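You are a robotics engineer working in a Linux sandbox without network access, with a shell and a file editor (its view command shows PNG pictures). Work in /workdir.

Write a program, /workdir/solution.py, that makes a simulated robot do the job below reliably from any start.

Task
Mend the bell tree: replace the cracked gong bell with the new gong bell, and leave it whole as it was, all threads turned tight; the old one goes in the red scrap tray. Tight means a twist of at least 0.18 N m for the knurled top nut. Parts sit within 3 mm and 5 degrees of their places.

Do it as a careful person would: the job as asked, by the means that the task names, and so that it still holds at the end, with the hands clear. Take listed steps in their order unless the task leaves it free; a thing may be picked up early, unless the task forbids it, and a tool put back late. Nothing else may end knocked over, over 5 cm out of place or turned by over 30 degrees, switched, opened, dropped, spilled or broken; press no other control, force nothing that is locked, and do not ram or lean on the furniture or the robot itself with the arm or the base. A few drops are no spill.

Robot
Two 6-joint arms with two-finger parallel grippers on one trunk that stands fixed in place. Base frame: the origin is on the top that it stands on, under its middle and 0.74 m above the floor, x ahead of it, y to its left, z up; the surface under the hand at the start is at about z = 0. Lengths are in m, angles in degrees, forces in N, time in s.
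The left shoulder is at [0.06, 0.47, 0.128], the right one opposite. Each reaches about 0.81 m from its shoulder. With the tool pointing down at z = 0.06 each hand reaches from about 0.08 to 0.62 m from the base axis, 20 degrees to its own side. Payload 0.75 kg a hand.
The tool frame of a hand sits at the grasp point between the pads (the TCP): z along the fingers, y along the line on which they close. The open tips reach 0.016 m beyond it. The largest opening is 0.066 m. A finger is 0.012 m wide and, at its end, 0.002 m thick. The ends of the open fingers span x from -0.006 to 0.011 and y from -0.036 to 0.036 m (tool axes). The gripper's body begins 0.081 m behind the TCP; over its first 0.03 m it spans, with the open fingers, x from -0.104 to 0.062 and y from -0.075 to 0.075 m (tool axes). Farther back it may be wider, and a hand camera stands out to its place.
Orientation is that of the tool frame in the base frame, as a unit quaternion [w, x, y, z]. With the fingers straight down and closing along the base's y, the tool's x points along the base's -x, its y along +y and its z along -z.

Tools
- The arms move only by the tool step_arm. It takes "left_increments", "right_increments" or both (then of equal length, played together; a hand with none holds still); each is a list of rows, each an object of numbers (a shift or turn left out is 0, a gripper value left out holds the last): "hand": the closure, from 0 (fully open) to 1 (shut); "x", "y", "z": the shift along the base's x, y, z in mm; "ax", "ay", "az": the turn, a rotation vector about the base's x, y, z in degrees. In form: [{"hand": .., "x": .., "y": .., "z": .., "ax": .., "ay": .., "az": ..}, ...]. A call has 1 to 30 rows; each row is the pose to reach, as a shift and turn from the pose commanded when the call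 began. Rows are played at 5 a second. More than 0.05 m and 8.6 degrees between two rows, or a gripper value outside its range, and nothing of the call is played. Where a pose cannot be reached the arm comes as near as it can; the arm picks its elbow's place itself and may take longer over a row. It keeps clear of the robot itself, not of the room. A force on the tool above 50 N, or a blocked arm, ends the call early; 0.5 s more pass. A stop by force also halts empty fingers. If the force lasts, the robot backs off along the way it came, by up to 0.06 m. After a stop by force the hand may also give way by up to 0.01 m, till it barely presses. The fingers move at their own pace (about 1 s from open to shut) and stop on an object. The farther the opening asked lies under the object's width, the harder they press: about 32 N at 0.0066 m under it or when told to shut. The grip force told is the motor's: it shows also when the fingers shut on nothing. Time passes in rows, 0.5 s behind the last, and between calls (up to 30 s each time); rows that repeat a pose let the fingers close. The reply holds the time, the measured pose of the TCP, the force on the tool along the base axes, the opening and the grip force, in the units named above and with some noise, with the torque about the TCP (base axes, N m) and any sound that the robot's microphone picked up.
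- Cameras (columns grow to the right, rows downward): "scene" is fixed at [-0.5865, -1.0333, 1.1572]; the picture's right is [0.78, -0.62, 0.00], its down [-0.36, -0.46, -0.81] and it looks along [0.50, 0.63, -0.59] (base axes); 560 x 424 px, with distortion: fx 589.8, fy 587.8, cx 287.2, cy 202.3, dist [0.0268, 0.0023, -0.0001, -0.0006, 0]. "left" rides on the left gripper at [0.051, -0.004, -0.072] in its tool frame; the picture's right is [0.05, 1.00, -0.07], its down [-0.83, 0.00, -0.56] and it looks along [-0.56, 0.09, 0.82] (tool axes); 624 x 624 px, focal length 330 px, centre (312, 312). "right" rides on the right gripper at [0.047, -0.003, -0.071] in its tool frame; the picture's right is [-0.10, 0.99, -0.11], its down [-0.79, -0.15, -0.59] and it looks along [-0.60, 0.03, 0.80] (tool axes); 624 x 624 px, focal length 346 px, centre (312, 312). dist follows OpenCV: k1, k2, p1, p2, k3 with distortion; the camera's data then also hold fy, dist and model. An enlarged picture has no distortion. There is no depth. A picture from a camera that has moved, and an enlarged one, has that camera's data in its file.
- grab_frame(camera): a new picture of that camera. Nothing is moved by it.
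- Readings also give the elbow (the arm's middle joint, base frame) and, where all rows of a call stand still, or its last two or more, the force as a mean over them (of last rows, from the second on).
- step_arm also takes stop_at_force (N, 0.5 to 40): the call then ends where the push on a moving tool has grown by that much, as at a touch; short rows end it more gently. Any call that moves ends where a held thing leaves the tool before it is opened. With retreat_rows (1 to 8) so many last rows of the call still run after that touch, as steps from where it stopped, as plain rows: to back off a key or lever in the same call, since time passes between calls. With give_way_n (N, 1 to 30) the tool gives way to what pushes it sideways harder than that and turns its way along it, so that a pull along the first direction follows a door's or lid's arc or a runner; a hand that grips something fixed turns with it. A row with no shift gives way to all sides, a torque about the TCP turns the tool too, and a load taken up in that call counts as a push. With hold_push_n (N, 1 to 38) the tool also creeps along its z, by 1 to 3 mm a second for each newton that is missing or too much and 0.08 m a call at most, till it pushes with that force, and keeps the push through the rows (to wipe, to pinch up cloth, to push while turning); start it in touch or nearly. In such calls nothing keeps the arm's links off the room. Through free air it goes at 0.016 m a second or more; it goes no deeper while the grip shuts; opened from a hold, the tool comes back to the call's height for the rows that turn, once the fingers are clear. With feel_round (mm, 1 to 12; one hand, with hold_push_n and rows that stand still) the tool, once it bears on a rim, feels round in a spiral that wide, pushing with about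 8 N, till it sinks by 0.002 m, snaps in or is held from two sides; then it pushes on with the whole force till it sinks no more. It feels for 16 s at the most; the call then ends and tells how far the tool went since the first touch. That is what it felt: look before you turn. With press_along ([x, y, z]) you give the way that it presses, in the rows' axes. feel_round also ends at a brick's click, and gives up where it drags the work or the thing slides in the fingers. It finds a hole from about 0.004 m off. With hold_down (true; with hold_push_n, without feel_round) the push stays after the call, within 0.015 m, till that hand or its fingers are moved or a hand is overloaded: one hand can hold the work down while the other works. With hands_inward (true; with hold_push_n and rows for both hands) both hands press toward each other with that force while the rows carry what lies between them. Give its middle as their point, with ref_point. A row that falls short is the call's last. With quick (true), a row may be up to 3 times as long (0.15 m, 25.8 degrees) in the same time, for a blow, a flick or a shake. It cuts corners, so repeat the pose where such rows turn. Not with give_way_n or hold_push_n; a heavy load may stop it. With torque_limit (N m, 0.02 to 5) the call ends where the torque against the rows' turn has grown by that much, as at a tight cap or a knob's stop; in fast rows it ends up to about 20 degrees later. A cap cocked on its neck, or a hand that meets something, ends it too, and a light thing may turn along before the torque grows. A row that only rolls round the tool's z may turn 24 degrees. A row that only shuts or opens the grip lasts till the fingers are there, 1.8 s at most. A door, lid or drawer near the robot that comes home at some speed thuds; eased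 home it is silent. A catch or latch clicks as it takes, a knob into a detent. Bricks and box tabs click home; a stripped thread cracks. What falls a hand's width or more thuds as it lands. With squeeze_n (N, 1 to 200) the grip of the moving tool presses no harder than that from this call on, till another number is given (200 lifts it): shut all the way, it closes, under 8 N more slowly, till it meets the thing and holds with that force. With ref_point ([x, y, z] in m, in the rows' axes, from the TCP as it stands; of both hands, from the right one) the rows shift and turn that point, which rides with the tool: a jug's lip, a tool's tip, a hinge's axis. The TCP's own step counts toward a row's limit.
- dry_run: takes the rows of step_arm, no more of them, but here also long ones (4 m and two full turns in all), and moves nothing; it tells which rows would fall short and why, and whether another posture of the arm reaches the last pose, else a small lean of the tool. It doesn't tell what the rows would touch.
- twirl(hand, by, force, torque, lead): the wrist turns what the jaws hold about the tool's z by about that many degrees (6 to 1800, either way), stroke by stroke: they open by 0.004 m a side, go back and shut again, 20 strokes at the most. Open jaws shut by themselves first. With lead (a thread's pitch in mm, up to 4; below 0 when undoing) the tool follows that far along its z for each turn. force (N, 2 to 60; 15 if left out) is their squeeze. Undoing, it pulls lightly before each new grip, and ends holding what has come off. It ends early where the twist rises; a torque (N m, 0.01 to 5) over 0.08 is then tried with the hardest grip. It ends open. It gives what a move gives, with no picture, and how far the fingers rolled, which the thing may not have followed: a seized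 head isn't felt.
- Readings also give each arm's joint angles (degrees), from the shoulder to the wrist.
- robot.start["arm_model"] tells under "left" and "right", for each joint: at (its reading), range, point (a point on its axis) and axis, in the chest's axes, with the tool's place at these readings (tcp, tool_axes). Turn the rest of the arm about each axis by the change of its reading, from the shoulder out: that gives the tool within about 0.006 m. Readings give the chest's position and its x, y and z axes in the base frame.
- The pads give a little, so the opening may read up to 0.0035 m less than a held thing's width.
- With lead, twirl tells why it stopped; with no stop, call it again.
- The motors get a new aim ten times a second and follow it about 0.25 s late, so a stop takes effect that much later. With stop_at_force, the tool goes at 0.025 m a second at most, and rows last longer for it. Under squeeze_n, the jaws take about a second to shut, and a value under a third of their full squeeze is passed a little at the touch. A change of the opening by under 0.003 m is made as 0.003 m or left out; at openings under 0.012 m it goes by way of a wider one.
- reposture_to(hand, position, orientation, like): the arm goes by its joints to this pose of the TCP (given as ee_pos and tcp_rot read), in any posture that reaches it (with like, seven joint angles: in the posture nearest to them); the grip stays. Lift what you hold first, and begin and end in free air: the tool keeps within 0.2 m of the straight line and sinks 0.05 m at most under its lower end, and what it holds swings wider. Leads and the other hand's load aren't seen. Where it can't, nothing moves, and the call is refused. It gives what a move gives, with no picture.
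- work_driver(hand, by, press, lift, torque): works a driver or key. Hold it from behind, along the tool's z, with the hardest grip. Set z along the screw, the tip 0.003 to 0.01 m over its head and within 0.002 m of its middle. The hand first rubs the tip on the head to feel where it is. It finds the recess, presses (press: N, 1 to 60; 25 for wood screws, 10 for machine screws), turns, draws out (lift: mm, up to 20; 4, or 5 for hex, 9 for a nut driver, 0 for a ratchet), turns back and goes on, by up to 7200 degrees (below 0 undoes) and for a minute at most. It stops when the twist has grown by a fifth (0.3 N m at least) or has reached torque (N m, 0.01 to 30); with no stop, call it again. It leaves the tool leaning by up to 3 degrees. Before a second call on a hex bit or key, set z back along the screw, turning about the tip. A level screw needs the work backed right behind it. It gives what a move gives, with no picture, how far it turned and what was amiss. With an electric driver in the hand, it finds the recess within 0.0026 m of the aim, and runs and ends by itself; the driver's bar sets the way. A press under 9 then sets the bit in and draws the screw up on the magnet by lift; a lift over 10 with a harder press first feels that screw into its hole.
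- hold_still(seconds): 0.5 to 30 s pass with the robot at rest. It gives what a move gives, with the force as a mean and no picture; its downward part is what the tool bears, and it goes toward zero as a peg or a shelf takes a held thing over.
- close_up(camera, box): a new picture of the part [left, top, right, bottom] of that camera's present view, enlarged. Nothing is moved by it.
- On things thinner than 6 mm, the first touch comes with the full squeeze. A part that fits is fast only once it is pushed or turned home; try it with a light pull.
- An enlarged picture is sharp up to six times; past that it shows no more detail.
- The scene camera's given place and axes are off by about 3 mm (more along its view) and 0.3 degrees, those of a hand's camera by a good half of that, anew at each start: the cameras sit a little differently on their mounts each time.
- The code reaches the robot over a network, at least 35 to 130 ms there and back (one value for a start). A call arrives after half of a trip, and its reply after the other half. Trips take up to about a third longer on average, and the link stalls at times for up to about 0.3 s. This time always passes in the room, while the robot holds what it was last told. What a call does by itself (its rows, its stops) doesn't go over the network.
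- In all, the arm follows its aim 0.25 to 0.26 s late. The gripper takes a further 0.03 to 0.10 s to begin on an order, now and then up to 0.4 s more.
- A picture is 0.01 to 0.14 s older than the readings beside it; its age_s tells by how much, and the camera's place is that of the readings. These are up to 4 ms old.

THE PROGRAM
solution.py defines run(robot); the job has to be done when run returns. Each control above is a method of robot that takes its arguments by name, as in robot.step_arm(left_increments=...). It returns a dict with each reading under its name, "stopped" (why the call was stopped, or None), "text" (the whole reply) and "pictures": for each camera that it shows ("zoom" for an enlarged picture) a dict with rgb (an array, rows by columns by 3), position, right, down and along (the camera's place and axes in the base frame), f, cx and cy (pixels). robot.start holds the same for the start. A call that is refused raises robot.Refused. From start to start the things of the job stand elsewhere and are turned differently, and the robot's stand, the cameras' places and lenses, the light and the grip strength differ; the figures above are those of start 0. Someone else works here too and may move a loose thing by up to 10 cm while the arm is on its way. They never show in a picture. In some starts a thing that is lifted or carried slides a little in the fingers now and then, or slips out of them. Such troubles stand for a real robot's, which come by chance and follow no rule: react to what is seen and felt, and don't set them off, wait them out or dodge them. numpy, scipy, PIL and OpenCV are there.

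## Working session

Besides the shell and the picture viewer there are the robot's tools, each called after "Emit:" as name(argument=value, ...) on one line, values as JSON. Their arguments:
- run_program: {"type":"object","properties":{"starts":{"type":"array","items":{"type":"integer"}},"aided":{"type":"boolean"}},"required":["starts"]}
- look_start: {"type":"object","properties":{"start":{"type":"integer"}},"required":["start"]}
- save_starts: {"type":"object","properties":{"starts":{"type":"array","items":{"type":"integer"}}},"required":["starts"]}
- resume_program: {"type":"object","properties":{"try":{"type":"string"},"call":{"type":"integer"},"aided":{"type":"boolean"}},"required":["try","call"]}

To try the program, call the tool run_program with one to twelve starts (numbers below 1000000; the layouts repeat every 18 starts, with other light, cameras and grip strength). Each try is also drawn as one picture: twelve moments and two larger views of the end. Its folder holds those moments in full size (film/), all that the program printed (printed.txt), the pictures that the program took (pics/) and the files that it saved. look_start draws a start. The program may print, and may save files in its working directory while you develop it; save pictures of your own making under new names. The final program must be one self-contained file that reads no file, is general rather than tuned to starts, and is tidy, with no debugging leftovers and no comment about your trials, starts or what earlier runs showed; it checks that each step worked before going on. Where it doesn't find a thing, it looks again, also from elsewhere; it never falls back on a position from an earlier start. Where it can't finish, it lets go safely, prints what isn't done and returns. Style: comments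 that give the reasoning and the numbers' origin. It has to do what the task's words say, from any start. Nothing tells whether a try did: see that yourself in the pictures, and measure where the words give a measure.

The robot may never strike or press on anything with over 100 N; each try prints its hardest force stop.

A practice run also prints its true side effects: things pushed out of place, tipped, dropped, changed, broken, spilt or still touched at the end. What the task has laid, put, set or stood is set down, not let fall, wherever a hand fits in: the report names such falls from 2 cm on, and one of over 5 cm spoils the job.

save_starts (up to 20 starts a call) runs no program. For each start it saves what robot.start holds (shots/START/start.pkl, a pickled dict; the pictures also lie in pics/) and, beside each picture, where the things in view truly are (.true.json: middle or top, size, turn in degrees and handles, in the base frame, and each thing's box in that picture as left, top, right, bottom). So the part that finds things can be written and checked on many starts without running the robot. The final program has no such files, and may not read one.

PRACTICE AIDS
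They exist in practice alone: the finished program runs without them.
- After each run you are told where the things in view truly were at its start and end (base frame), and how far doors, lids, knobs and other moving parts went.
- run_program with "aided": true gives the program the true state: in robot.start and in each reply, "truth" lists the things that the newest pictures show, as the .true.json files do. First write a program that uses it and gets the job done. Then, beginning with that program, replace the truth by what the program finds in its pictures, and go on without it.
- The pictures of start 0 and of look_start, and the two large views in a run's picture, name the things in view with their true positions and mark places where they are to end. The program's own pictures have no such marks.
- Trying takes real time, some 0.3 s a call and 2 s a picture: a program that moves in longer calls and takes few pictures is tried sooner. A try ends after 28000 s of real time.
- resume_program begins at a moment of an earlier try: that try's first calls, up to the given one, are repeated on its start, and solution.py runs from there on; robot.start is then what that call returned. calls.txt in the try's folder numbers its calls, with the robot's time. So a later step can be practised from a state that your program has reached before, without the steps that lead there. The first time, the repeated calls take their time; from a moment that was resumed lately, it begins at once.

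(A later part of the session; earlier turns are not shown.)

```bash
cd /workdir; ls; ls dev dev/old; wc -l dev/*.py; cat dev/core.py
```

```text
dev
pics
runs
shots
solution.py
start0
dev:
P.pkl
__pycache__
a10.py
a4.pkl
a4.py
a4b.py
a9.pkl
a9.py
base.py
brief.sh
calib.py
core.py
dbg.py
drv.py
e1.py
e10.py
e11.py
e12.py
e13.py
e2.py
e3.py
e4.py
e5.py
e6.py
e7.py
e8.py
e9.py
ed.py
exp.py
fing.py
fing2.py
job.py
kin.py
lay.py
m1.py
m2.py
m3.py
m4.py
m5.py
mont.py
old
p1.py
p2.py
p3.py
p4.py
p5.py
p6.py
plot.py
rect.py
state.pkl
t1.py
tr.py
util.py
vis0.py
vis1.py

dev/old:
a10.py
a4.py
a4b.py
a9.py
base.py
calib.py
core.py
core_024.py
core_026.py
dbg.py
e1.py
e10.py
e11.py
e12.py
e13.py
e2.py
e3.py
e4.py
e5.py
e6.py
e7.py
e8.py
e9.py
exp.py
fing.py
fing2.py
job.py
job_024.py
job_026.py
kin.py
lay.py
m1.py
m2.py
mont.py
plot.py
rect.py
t1.py
util.py
vis0.py
vis1.py
    23 dev/a10.py
    24 dev/a4.py
    29 dev/a4b.py
    41 dev/a9.py
    53 dev/base.py
    62 dev/calib.py
   691 dev/core.py
    30 dev/dbg.py
    35 dev/drv.py
    16 dev/e1.py
    20 dev/e10.py
    18 dev/e11.py
    25 dev/e12.py
    10 dev/e13.py
    30 dev/e2.py
    30 dev/e3.py
    30 dev/e4.py
    21 dev/e5.py
    37 dev/e6.py
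    47 dev/e7.py
    18 dev/e8.py
    14 dev/e9.py
     9 dev/ed.py
    17 dev/exp.py
    50 dev/fing.py
    59 dev/fing2.py
   534 dev/job.py
    50 dev/kin.py
     9 dev/lay.py
    11 dev/m1.py
     9 dev/m2.py
    24 dev/m3.py
     7 dev/m4.py
    15 dev/m5.py
    15 dev/mont.py
    16 dev/p1.py
    15 dev/p2.py
    31 dev/p3.py
    21 dev/p4.py
    15 dev/p5.py
    10 dev/p6.py
    16 dev/plot.py
    18 dev/rect.py
    10 dev/t1.py
    11 dev/tr.py
     8 dev/util.py
   128 dev/vis0.py
   157 dev/vis1.py
  2569 total
"""Mends the bell tree: nut off, upper bells off, cracked bell to the red tray, new bell on, all back, nut tight.

Every part is a turned shape, so one picture gives its place and lean once its outline is laid on the picture's edges.
The joint readings are some degrees off, so each arm first calibrates itself on the tree, which is known to stand
upright. A bell's bore clears the rod by less than 1 mm, so the held part and the tree are measured in one picture
just before they meet, which cancels what error is left. Lengths are in m unless marked as mm.
"""
import copy

import cv2
import numpy as np
from scipy.interpolate import PchipInterpolator
from scipy.optimize import least_squares
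from scipy.spatial.transform import Rotation

MM = 0.001
UP = np.array([0.0, 0.0, 1.0])
norm = np.linalg.norm


class Trouble(Exception):
    """A step did not work and cannot be put right."""


class Missed(Trouble):
    """A part is not where it should be. It has to be looked for and taken anew."""


def unit(v):
    return v / norm(v, axis=-1, keepdims=True)


def flat(v):
    """Length as seen from above."""
    return norm(np.asarray(v)[..., :2], axis=-1)


def turn(rotvec):
    return cv2.Rodrigues(np.asarray(rotvec, float))[0]


def turn_between(a, b):
    """Rotation vector (base axes) that takes orientation a to orientation b."""
    return Rotation.from_matrix(b @ a.T).as_rotvec()


def axes_about(axis):
    """Any orthonormal frame whose z is the given axis."""
    x = unit(np.cross([0, 1, 0] if abs(axis[1]) < 0.9 else [0, 0, 1], axis))
    return np.c_[x, np.cross(axis, x), axis]


def ring(r, z, angle):
    return np.stack(np.broadcast_arrays(r * np.cos(angle), r * np.sin(angle), z), -1)


# ---------------------------------------------------------------------------------------------------------- Shapes
# An outline is a profile of (radius, height) pairs and a list of the circles that show as lines on it. All are in
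# mm, traced from hand camera pictures of a tree of middle size. The size of the tree at hand is measured as a factor.

EDGE, GROOVE = 0, 1
NUT = ([(12.65, 0), (12.65, 13.4), (7.8, 15.5), (5.95, 18.4), (8.8, 23.2), (8.8, 27.1), (3.9, 33), (1.45, 38.7)],
       [(12.65, 0, EDGE), (12.65, 13.4, EDGE), (1.45, 38.7, EDGE)])
FOOT = ([(61.2, 0), (62.7, 3.2), (62.7, 13), (61.2, 16.3), (52, 18), (49.1, 23)], [])
ROD = ([(3.9, 20), (3.9, 187.3), (2.85, 189)], [(2.85, 189, EDGE)])
# Heights over the table: the rod's tip, and the nut's underside when it is right down and when it leaves the thread.
ROD_TIP, NUT_DOWN, NUT_FREE = 189 * MM, 179 * MM, 186.4 * MM
# The height on the tree that a picture fixes best, whatever the error in its lean: the middle of the bells.
WAIST = 120 * MM


def bell(size):
    """Outline of a bell, from the largest (0) to the smallest (4). They differ only in how far the dome flares."""
    hub, flare = 9.7, 43.3 - 5.78 * size
    dome = [(1, 0), (0.981, 5), (0.901, 9), (0.767, 13), (0.598, 16), (0.383, 18.5), (0, 21.1)]
    dome = PchipInterpolator(range(7), dome)(np.linspace(0, 6, 13)) * [flare, 1] + [hub, 0]
    return (np.r_[dome, [(hub, 33.4), (9.4, 33.8)]],
            [(hub + flare, 0, EDGE), (9.4, 33.8, EDGE), (4.35, 33.8, EDGE),
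             (hub + 0.986 * flare, 3.8, GROOVE), (hub + 0.935 * flare, 7.46, GROOVE)])


class Shape:
    """Outlines stacked on one axis, given as pairs of outline and height."""

    def __init__(self, stack):
        profiles = [np.array(profile) * MM + [0, z] for (profile, _), z in stack]
        self.circles = [(r * MM, h * MM + z, kind) for (_, circles), z in stack for r, h, kind in circles]
        ends = np.ravel([profile[[0, -1], 1] for profile in profiles])
        self.top = ends.max()
        self.z = np.unique(np.r_[np.arange(ends.min(), self.top, 1.5 * MM), ends])
        self.r = np.max([np.interp(self.z, profile[:, 1], profile[:, 0], 0, 0) for profile in profiles], axis=0)
        # The skin as rows of radius, height and slope of the normal. A corner counts with every slope it spans.
        skin = []
        for profile in profiles:
            sides = np.diff(profile, axis=0)
            slopes = np.arctan2(-sides[:, 0], sides[:, 1])
            for corner, side, slope, following in zip(profile, sides, slopes, np.r_[slopes[1:], slopes[-1]]):
                skin += [(*(corner + t * side), slope) for t in np.linspace(0, 1, int(norm(side) / (0.3 * MM)) + 2)]
                skin += [(*(corner + side), angle) for angle in np.arange(slope, following, 0.004)]
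        self.skin = np.array(skin)

    def contour(self, eye, step):
        """Points of the lines that show from `eye`, about `step` apart, with their tangents and kinds."""
        # The silhouette runs where the line of sight is square to the skin's normal.
        r, z, slope = self.skin.T
        cosine = (r - np.tan(slope) * (eye[2] - z)) / max(flat(eye), 1e-6)
        grazed = np.abs(cosine) < 1
        angle = np.arctan2(eye[1], eye[0]) + np.outer([1, -1], np.arccos(cosine[grazed])).ravel()
        r, z, slope = np.tile(self.skin[grazed], (2, 1)).T
        points, normals = ring(r, z, angle), ring(np.cos(slope), np.sin(slope), angle)
        keep = np.unique(np.round(points / step), axis=0, return_index=True)[1]
        lines = [(points[keep], np.cross(normals, eye - points)[keep], np.full(len(keep), EDGE))]
        for r, z, kind in self.circles:
            angle = np.linspace(0, 2 * np.pi, max(8, int(2 * np.pi * r / step)), endpoint=False)
            lines.append((ring(r, z, angle), ring(1, 0, angle + np.pi / 2), np.full(len(angle), kind)))
        points, tangents, kinds = map(np.concatenate, zip(*lines))
        shown = ~self.hides(points, eye)
        return points[shown], unit(tangents[shown]), kinds[shown]

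    def hides(self, points, eye):
        """For each point, whether the line from it to the eye passes through the shape."""
        t = (self.z - points[:, 2:]) / (eye[2] - points[:, 2:] + 1e-9)
        x, y = (points[:, [i]] + t * (eye[i] - points[:, [i]]) for i in (0, 1))
        return ((t > 1e-4) & (t < 1) & (np.hypot(x, y) < self.r - 0.3 * MM)).any(1)


class Body:
    """A shape at a place: the middle of its underside, its axis and its size.

    After a fit, `match` is the share of its outline that lies on clear edges and `shown` the share that is in view.
    """

    def __init__(self, shape, origin, axis=UP, scale=1.0):
        self.shape, self.origin, self.axis = shape, np.array(origin, float), np.array(axis, float)
        self.scale, self.match, self.shown = scale, 0.0, 0.0

    def moved(self, p, R=np.eye(3)):
        return Body(self.shape, p + R @ self.origin, R @ self.axis, self.scale)

    def seen_from(self, p, R):
        """The body in the frame that has this pose."""
        return self.moved(-R.T @ p, R.T)

    def hull(self, margin=0.0):
        r, z = self.shape.r[:, None] * self.scale + margin, self.shape.z[:, None] * self.scale
        return self.origin + ring(r, z, np.arange(32) * np.pi / 16).reshape(-1, 3) @ axes_about(self.axis).T

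    def at(self, height):
        return self.origin + self.axis * self.scale * height


# -------------------------------------------------------------------------------------------------------- Pictures

OPENING = 0.066
# Corners of a finger as its own camera sees it, in tool axes with y counted from the pad's face: a point up the outer
# edge, the three corners of the tip, and a point up the pad's far edge. Triangulated from pictures at several openings.
FINGER = MM * np.array([[13.12, 10.29, -3.29], [9.14, 1.42, 16.71], [9.14, -0.1, 16.71], [-0.62, -0.24, 16.46],
                        [-9.69, 2.29, -8.54]])
# The middle of the pads' last centimetre, which is what holds a bell's hub.
PAD = MM * np.array([3.5, 0, 11.5])


class View:
    """A hand camera's picture, with the camera's place `c`, its axes `R` and a mask of the pixels that count."""

    def __init__(self, picture):
        self.c = np.array(picture['position'], float)
        self.R = Rotation.from_matrix([picture['right'], picture['down'], picture['along']]).as_matrix()
        self.f = picture['f']
        self.mid = np.array([picture['cx'], picture['cy']]) - 0.5
        self.rgb = cv2.GaussianBlur(np.array(picture['rgb'], 'f4'), (0, 0), 0.7)
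        self.free = np.pad(np.ones(np.array(self.rgb.shape[:2]) - 8, 'u1'), 4)
        self.q = self.clarity = None

    def px(self, points):
        d = (points - self.c) @ self.R.T
        return self.mid + self.f * d[..., :2] / np.maximum(d[..., 2:], 1e-3)

    def ray(self, uv):
        return unit(np.r_[(np.asarray(uv, float) - self.mid) / self.f, 1] @ self.R)

    def on_level(self, uv, z):
        d = self.ray(uv)
        return self.c + d * (z - self.c[2]) / min(d[2], -1e-3)

    def sample(self, uv, image=None):
        uv = uv.astype('f4')
        return cv2.remap(self.rgb if image is None else image, uv[..., 0], uv[..., 1], cv2.INTER_LINEAR,
                         borderMode=cv2.BORDER_REPLICATE)

    def shows(self, uv):
        uv = np.clip(np.round(uv), 0, np.array(self.free.shape[::-1]) - 1).astype(int)
        return self.free[uv[..., 1], uv[..., 0]] > 0

    def colours(self):
        """The picture relative to the grey of the table, which takes out the camera's cast and exposure."""
        rgb = cv2.GaussianBlur(self.rgb, (0, 0), 1.2) + 1
        pixels = rgb[self.free > 0][::7]
        grey = pixels[(np.ptp(pixels, axis=1) < 0.3 * pixels.max(1)) & (pixels.max(1) > 50)]
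        return rgb / np.median(grey if len(grey) > 100 else pixels, axis=0)

    def unshaded(self):
        """The view with all pixels equally bright, so that shadows and grooves make no edges."""
        view = copy.copy(self)
        view.rgb = 500 * (self.rgb + 5) / (self.rgb + 5).sum(2, keepdims=True)
        return view

    def blank(self, points):
        cv2.fillPoly(self.free, [np.round(self.px(points)).astype('i4')], 0)

    def without(self, *bodies):
        view = copy.copy(self)
        view.free = self.free.copy()
        for body in bodies:
            outline = np.clip(np.round(self.px(body.hull(1.5 * MM))), -9999, 9999).astype('i4')
            cv2.fillConvexPoly(view.free, cv2.convexHull(outline), 0)
        return view


def edges(view, body, reach):
    """Looks for the body's outline in a picture, about `reach` pixels to either side of where it is expected.

    For a point every 5 pixels it gives the way across the line, how far along that the edge is, and how clear.
    """
    F = axes_about(body.axis)
    eye = F.T @ (view.c - body.origin) / body.scale
    step = max(0.4 * MM, 5 * norm(eye - UP * body.shape.top * 0.7) / view.f)
    points, tangents, kinds = body.shape.contour(eye, step)
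    points = body.origin + body.scale * points @ F.T
    seen = view.shows(view.px(points))
    if seen.sum() < 10:
        return None
    points, tangents, kinds = points[seen], tangents[seen], kinds[seen]
    uv = view.px(points)
    along = unit(view.px(points + 1e-4 * tangents @ F.T) - uv)
    across = along[:, ::-1] * [-1, 1]
    k = np.arange(-np.ceil(2 * reach) - 2, np.ceil(2 * reach) + 2.1, 0.5)
    line = uv[:, None] + k[:, None] * across[:, None]
    rgb = np.mean([view.sample(line + a * along[:, None]) for a in (-2, -1, 0, 1, 2)], axis=0)
    # An edge is a step in colour over 2 pixels, a groove a dark line 4 pixels wide. Both count against the brightness.
    grey = rgb.sum(2)
    groove = np.maximum(0, np.minimum(grey[:, 8:], grey[:, :-8]) - grey[:, 4:-4])
    g = np.where(kinds[:, None] == GROOVE, groove, norm(rgb[:, 6:-2] - rgb[:, 2:-6], axis=2))
    g /= rgb.mean((1, 2))[:, None] + 20
    k, before, here, after = k[5:-5], g[:, :-2], g[:, 1:-1], g[:, 2:]
    # A contrast of 0.15 stands well above the grain and counts as half clear.
    clear = ((here >= after) & (here > before)) * here ** 2 / (here ** 2 + 0.15 ** 2)
    best = np.arange(len(uv)), (clear * (1 + here) * np.exp(-0.5 * (k / reach) ** 2)).argmax(1)
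    vertex = (after - before)[best] / ((2 * here - before - after)[best] + 1e-9)
    return dict(points=points, kinds=kinds, uv=uv, across=across, gap=k[best[1]] + 0.25 * np.clip(vertex, -1, 1),
                clear=clear[best], shown=seen.mean())


# Reaches in pixels for the rounds of a fit: the coarse ones catch the outline, the fine ones settle it.
COARSE, FINE = (12, 9, 6, 4), (3, 2, 1.5, 1.2)
FIXED = 1e-5


def fit(view, body, reaches, shift, lean, pivot):
    """Moves a body until its outline lies on the picture's edges.

    `shift` and `lean` (radians) tell how far off the given place may be; it leans about the height `pivot`.
    """
    prior = np.r_[np.broadcast_to(shift, 3), lean, lean]
    F = axes_about(body.axis)
    x = np.zeros(5)
    now = body.moved(0)
    for reach in reaches:
        found = edges(view, now, reach)
        if not found:
            return body.moved(0)
        points, gap = found['points'], found['gap']
        lever = points - now.at(pivot)
        motions = [*np.eye(3), np.cross(F[:, 1], lever), np.cross(-F[:, 0], lever)]
        A = np.array([((view.px(points + 1e-5 * m) - found['uv']) * found['across']).sum(1) for m in motions]).T / 1e-5
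        dx = np.zeros(5)
        # Edges that do not agree with the rest lose their weight. Neighbours err alike, so four count as one.
        for width in np.geomspace(reach, max(0.5, reach / 4), 5):
            w = found['clear'] / (1 + ((gap - A @ dx) / width) ** 2) ** 2 / 4
< truncated lines 434-563 >
....sign(np.dot(model['axis'][-1], model['tool_axes'][2]))]
        self.rest = np.radians(model['at'])[JOINTS] * self.signs
        self.limits = np.radians(model['range'])[JOINTS]
        self.points = np.array(model['point'])[JOINTS] + chest
        self.axes = unit(np.array(model['axis'])[JOINTS]) * self.signs[:, None]
        self.tcp = np.array(model['tcp']) + chest
        self.tool = Rotation.from_matrix(np.array(model['tool_axes']).T).as_matrix()
        self.shoulder = self.points[1]
        self.offsets = np.zeros(6)  # true joint angles less their readings
        self.lead = np.zeros(6)  # the motors' aim less the readings
        self.held = None  # the part in the fingers, as a body in the tool frame
        self.sightings = []  # views of the tree, each with the tree as a body in the camera's frame
        self.clarity = 0.5  # the match that the tree gives in this camera, which goes by its sharpness and light
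        self.take(robot.start)
        view = View(robot.start['pictures'][side])
        self.mount, self.mount_axes = self.tool.T @ (view.c - self.tcp), view.R @ self.tool
        self.eye = self.finger_eye = self.find_fingers(view)
        self.camera_axes = self.mount_axes

    def find_fingers(self, view):
        """The camera's place in the tool frame, from where the edges of the dark, open fingers show."""
        points, along = [], []
        for a, b, count in zip(FINGER, FINGER[1:], (16, 2, 8, 16)):
            points += [a + (b - a) * (i + 1) / (count + 1) + [0, OPENING / 2, 0] for i in range(count)]
            along += [unit(b - a)] * count
        points, along = np.r_[points, np.multiply(points, [1, -1, 1])], np.r_[along, np.multiply(along, [-1, 1, -1])]
        view.c, view.R = self.mount, self.mount_axes
        stiffness = (2 * MM) ** -2  # the given place is good to about 2 mm
        for reach in (16, 12, 8, 5, 3, 2):
            uv = view.px(points)
            outward = unit(view.px(points + 1e-4 * along) - uv)[:, ::-1] * [-1, 1]
            k = np.arange(-2 * reach, 2 * reach + 0.1, 0.5)
            grey = view.sample(uv[:, None] + k[:, None] * outward[:, None]).mean(2)
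            rise, k = grey[:, 2:] - grey[:, :-2], k[1:-1]
            best = (rise / (grey[:, :-2] + 10) * np.exp(-0.5 * (k / reach) ** 2)).argmax(1)
            near = np.maximum(rise, 0) ** 2 * (np.abs(k - k[best, None]) < 2.6) + 1e-9
            gap, steep = (near * k).sum(1) / near.sum(1), near.max(1)
            A = np.array([((view.px(points - 1e-5 * e) - uv) * outward).sum(1) for e in np.eye(3)]).T / 1e-5
            dx = np.zeros(3)
            for width in (reach, reach / 2, reach / 3):
                w = steep / (steep + 25) / (1 + ((gap - A @ dx) / width) ** 2) ** 2
                dx = np.linalg.solve((A.T * w) @ A + stiffness * np.eye(3),
                                     (A.T * w) @ gap - stiffness * (view.c - self.mount))
            view.c = view.c + dx
        return view.c

    # Where the arm is

    def chain(self, q):
        """The tool's pose at these joint angles, and each joint's place and axis."""
        R, t, points, axes = np.eye(3), np.zeros(3), [], []
        for point, axis, angle in zip(self.points, self.axes, q - self.rest):
            points.append(R @ point + t)
            axes.append(R @ axis)
            R = R @ turn(axis * angle)
            t = points[-1] - R @ point
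        return R @ self.tcp + t, R @ self.tool, np.array(points), np.array(axes)

    def solve(self, p, R, q):
        """Joint readings near q at which the tool truly has this pose, and by how much they miss it."""
        for _ in range(60):
            p1, R1, points, axes = self.chain(q + self.offsets)
            error = np.r_[p - p1, 0.2 * turn_between(R1, R)]  # a turn counts at the hand's length
            if norm(error) < 1e-5:
                break
            J = np.r_[np.cross(axes, p1 - points).T, 0.2 * axes.T]
            dq = np.linalg.solve(J.T @ J + 1e-5 * np.eye(6), J.T @ error)
            q = np.clip(q + dq / max(1, np.abs(dq).max() / 0.3), *self.limits.T)
        return q, norm(error)

    def take(self, reply):
        """Takes in a reply. Its joint angles are rounded to 0.1 degrees, so the tool's and elbow's places refine them."""
        self.reply = reply
        q = coarse = np.radians(self.read('joint angles'))[JOINTS] * self.signs
        R = Rotation.from_quat(np.roll(self.read('tcp_rot'), -1)).as_matrix()
        for _ in range(2):
            p1, R1, points, axes = self.chain(q)
            elbow = np.cross(axes, points[2] - points).T * [1, 1, 0, 0, 0, 0]
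            A = np.r_[np.cross(axes, p1 - points).T / 1e-4, axes.T / 2e-3, elbow / 2e-4, np.eye(6) / 1e-3]
            b = np.r_[(self.read('ee_pos') - p1) / 1e-4, turn_between(R1, R) / 2e-3,
                      (self.read('elbow') - points[2]) / 2e-4, (coarse - q) / 1e-3]
            q = q + np.linalg.lstsq(A, b, rcond=None)[0]
        self.q = q

    def read(self, name):
        return np.array(self.reply[f'{self.side}_{name}'])

    def pose(self, q=None):
        return self.chain((self.q if q is None else q) + self.offsets)[:2]

    def rolled(self):
        return np.degrees(self.q[5])

    def force(self):
        return self.reply.get(f'{self.side}_mean force', self.read('ft_force'))

    def torques(self):
        """What the readings of force and torque come to in each joint."""
        _, _, points, axes = self.chain(self.q)
        return np.cross(axes, points[4] - points) @ self.force() + axes @ self.read('wrist_torque')

    def band(self, q):
        """Middle and half width of the band in which the motors' aim can lead the joints without moving them.

        The torques (N m) are what the readings show in free air. Those of the shoulder grow with its load.
        """
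        out = flat(self.chain(q)[2][4] - self.shoulder)
        return -SOFTNESS * [0, 1.35 * out, 0.12, 0, 0, 0], SOFTNESS * [0.09, 3.5 * out, 0.78, 0.06, 0.2, 0.02]

    # Poses

    def facing(self, p, tilt=0.0, roll=0.0):
        """Tool orientation at p: fingers down and leaning away from the shoulder by tilt, camera toward the shoulder."""
        azimuth = np.arctan2(*(p - self.shoulder)[1::-1])
        down = np.diag([-1.0, 1, -1])
        return turn(UP * azimuth) @ turn([0, -np.radians(tilt), 0]) @ down @ turn(UP * np.radians(roll))

    def tilt_for(self, *points, stretch=0.575):
        """Least tilt that keeps the wrist within `stretch` of the shoulder at these points, so the elbow stays bent."""
        length = norm(self.tcp - self.points[4])
        for tilt in range(60):
            if all(norm(p - length * self.facing(p, tilt)[:, 2] - self.shoulder) <= stretch for p in points):
                break
        return tilt

    def beside(self, p, back=0.0, side=0.0, up=0.0):
        """A point given as seen from the shoulder: short of p, to its left, above it."""
        out = unit((p - self.shoulder) * [1, 1, 0])
        return p - back * out + side * np.cross(UP, out) + up * UP

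    def line(self, p, R, step=0.025, q=None):
        """Joint readings along the straight way to a pose, in steps that stay well within a row's limits."""
        q = self.q if q is None else q
        p0, R0 = self.pose(q)
        rotvec = turn_between(R0, R)
        count = int(np.ceil(max(norm(p - p0) / step, norm(rotvec) / np.radians(6), 1)))
        path = []
        for t in np.arange(1, count + 1) / count:
            q, miss = self.solve(p0 + t * (p - p0), turn(t * rotvec) @ R0, q)
            if miss > 0.02:
                raise Trouble(f'the {self.side} arm cannot reach {np.round(p, 2)}')
            path.append(q)
        return path

    # Moving

    def rows(self, rows, **options):
        self.take(self.robot.step_arm(**{f'{self.side}_increments': rows}, **options))
        # The torques tell where the aim now stands. Beyond the friction band they grow three times as fast.
        middle, width = self.band(self.q)
        lead = -SOFTNESS * self.torques() - middle
        self.lead = middle + lead / 3 + np.clip(lead, -width, width) * 2 / 3
        if self.held and self.read('gripper_width') < 0.012:  # no part is thinner than 18 mm where it is held
            self.held = None
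            raise Missed('a part left the fingers')
        return self.reply

    def aim(self, aims, opening=None):
        """Plays joint aims as rows, in as many calls as it takes. False if a call was stopped."""
        last = self.q + self.lead
        aims = [*np.linspace(last, aims[0], int(np.abs(aims[0] - last).sum() / np.radians(4)) + 2)[1:-1], *aims]
        for batch in np.array_split(aims, (len(aims) + 22) // 23):  # 23 rows stay under half a turn
            p0, R0 = self.chain(last - SAG)[:2]
            rows = []
            for last in batch:
                p, R = self.chain(last - SAG)[:2]
                row = np.r_[(p - p0) / MM, np.degrees(turn_between(R0, R))]
                rows.append(dict(zip(('x', 'y', 'z', 'ax', 'ay', 'az'), row.tolist())))
            if opening is not None:
                rows[0]['hand'] = 1 - opening / OPENING
            if self.rows(rows)['stopped']:
                return False
        return True

    def play(self, path, wait=2, opening=None):
        """Takes the joints along a path. Each aim runs ahead by the joint's friction, so that the joint arrives."""
        aims, last, way = [], self.q, np.zeros(6)
        for q in path:
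            way = np.clip(way + (q - last) / np.radians(0.02), -1, 1)
            middle, width = self.band(q)
            aims.append(q + middle + way * width)
            last = q
        if self.aim(aims + aims[-1:] * wait, opening):
            # A joint that has moved, on purpose or not, rests at its band's edge. That is surer than the torques.
            dragged = np.sign(self.q - last) * (np.abs(self.q - last) > np.radians([0.04, 0.04, 0.06, 0.1, 0.06, 0.2]))
            self.lead = middle + np.where(way == 0, dragged, way) * width

    def move(self, p, R=None, step=0.025, **options):
        self.play(self.line(p, self.pose()[1] if R is None else R, step), **options)

    def settle(self, p, R, point, across):
        """Corrects the pose until this point of the tool is within `across` of its place, and 1 mm in height.

        A move of all joints scatters by half a millimetre, so the last of it is left to the base and the wrist,
        which have the least friction. The demands ease with each try.
        """
        for slack in np.linspace(1, 2, 12):
            p1, R1, points, axes = self.chain(self.q + self.offsets)
            if self.force()[2] > TOUCH:  # the fingertips stand on something: stay above it
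                p = np.r_[p[:2], max(p[2], p1[2] + 1.5 * MM)]
            error = p + R @ point - p1 - R1 @ point
            levers = np.cross(axes, p1 + R1 @ point - points)[[0, 4], :2]
            dq = np.linalg.solve(levers.T, error[:2])
            dq *= np.abs(dq) * norm(levers, axis=1) > across * slack
            if abs(error[2]) > MM * slack or norm(turn_between(R1, R) - axes[4] * dq[1]) > np.radians(0.7) * slack:
                self.move(p, R)
            elif dq.any():
                self.play([self.q + [dq[0], 0, 0, 0, dq[1], 0]])
            else:
                return

    def roll(self, to=None, push=0.0, wait=2):
        """Rolls the hand to this angle of the last joint, while the motors push down with this force.

        The push is shared out among the joints as a force, not a shift, since 4 N from the side would tip the tree.
        """
        p, _, points, axes = self.chain(self.q)
        first = self.q + self.band(self.q)[0] - push * SOFTNESS * np.cross(axes, p - points)[:, 2]
        last = np.r_[first[:5], first[5] if to is None else np.radians(to)]
        self.aim([*np.linspace(first, last, int(abs(last[5] - first[5]) / np.radians(7.5)) + 2), *[last] * wait])

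    def grip(self, opening):
        """Moves the fingers with the joints slack, so that the arm neither shoves a part nor springs off it."""
        self.play([self.q], wait=4, opening=opening)
        self.rows([{'hand': 1 - opening / OPENING}] * 3)
        return self.read('gripper_width')

    def let_go(self):
        """Opens to 45 mm, which leaves 10 mm on either side of the nut."""
        self.held = None
        self.play([self.q])
        self.grip(0.045)

    # The camera

    def look(self):
        """A new view, placed by the calibration, with the fingers masked out."""
        view = View(self.robot.grab_frame(camera=self.side)['pictures'][self.side])
        R = view.R.T @ self.mount_axes
        view.q = self.solve(view.c - R @ self.mount, R, self.q - self.offsets)[0] + self.offsets
        view.c, view.R, view.clarity = self.eye, self.camera_axes, self.clarity
        outer, *tip, inner = FINGER + [0, self.read('gripper_width') / 2, 0]
        # The fingers' edges are drawn on beyond the picture's border, and the mask is 0.7 mm wider all round.
        knuckle, root = tip[0] + 1.6 * (outer - tip[0]), tip[2] + 2.6 * (inner - tip[2])
        outline = np.array([knuckle + [0, 0.1, 0], knuckle, *tip, root, root + [-0.03, 0.1, 0]])
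        outline += 0.7 * MM * np.array([[1, 1, 1, 1, -1, -1, 0], [0, 0, 0, -1, -1, -1, 0], [0, 0, 1, 1, 1, 0, 0]]).T
        for mirror in (1, -1):
            view.blank(outline * [1, mirror, 1])
        return self.place(view)

    def place(self, view):
        p, R = self.pose(view.q)
        view.c, view.R = p + R @ self.eye, self.camera_axes @ R.T
        return view

    def correct(self, errors):
        """Applies a calibration. The camera turns about the pads, so that the fingers stay where they were seen."""
        Q = turn(errors[6:9])
        self.offsets = errors[:6]
        self.eye = PAD + Q @ (self.finger_eye - PAD) + errors[9:]
        self.camera_axes = self.mount_axes @ Q.T


def calibrate(arms, tree):
    """Finds the arms' errors, and the tree's place and size, at which all sightings show one upright tree.

    Gives each sighting's worst misfit, in units of what a picture tells: 0.3 mm across, 0.7 mm in depth, 3 mrad in lean.
    """
    def misfit(x):
        rows = [[(x[3] - 1) / 0.04], x[4:]]
        for arm, errors in zip(arms, x[4:].reshape(-1, 12)):
            arm.correct(errors * ERRORS)
            for view, seen in arm.sightings:
                arm.place(view)
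                waist = seen.at(WAIST) * x[3] / seen.scale
                off = view.R @ (x[:3] + x[3] * WAIST * UP - view.c) - waist
                rows += [off @ axes_about(unit(waist)) / MM / [0.3, 0.3, 0.7], (seen.axis @ view.R)[:2] / 0.003]
        return np.concatenate(rows)

    x = least_squares(misfit, np.r_[tree.origin[:2], 0, 1, np.zeros(12 * len(arms))], x_scale='jac').x
    x = least_squares(misfit, x, loss='soft_l1', f_scale=2, x_scale='jac').x
    tree.origin, tree.scale = x[:3], x[3]
    return np.abs(misfit(x)[len(x) - 3:].reshape(-1, 5)).max(1)
```

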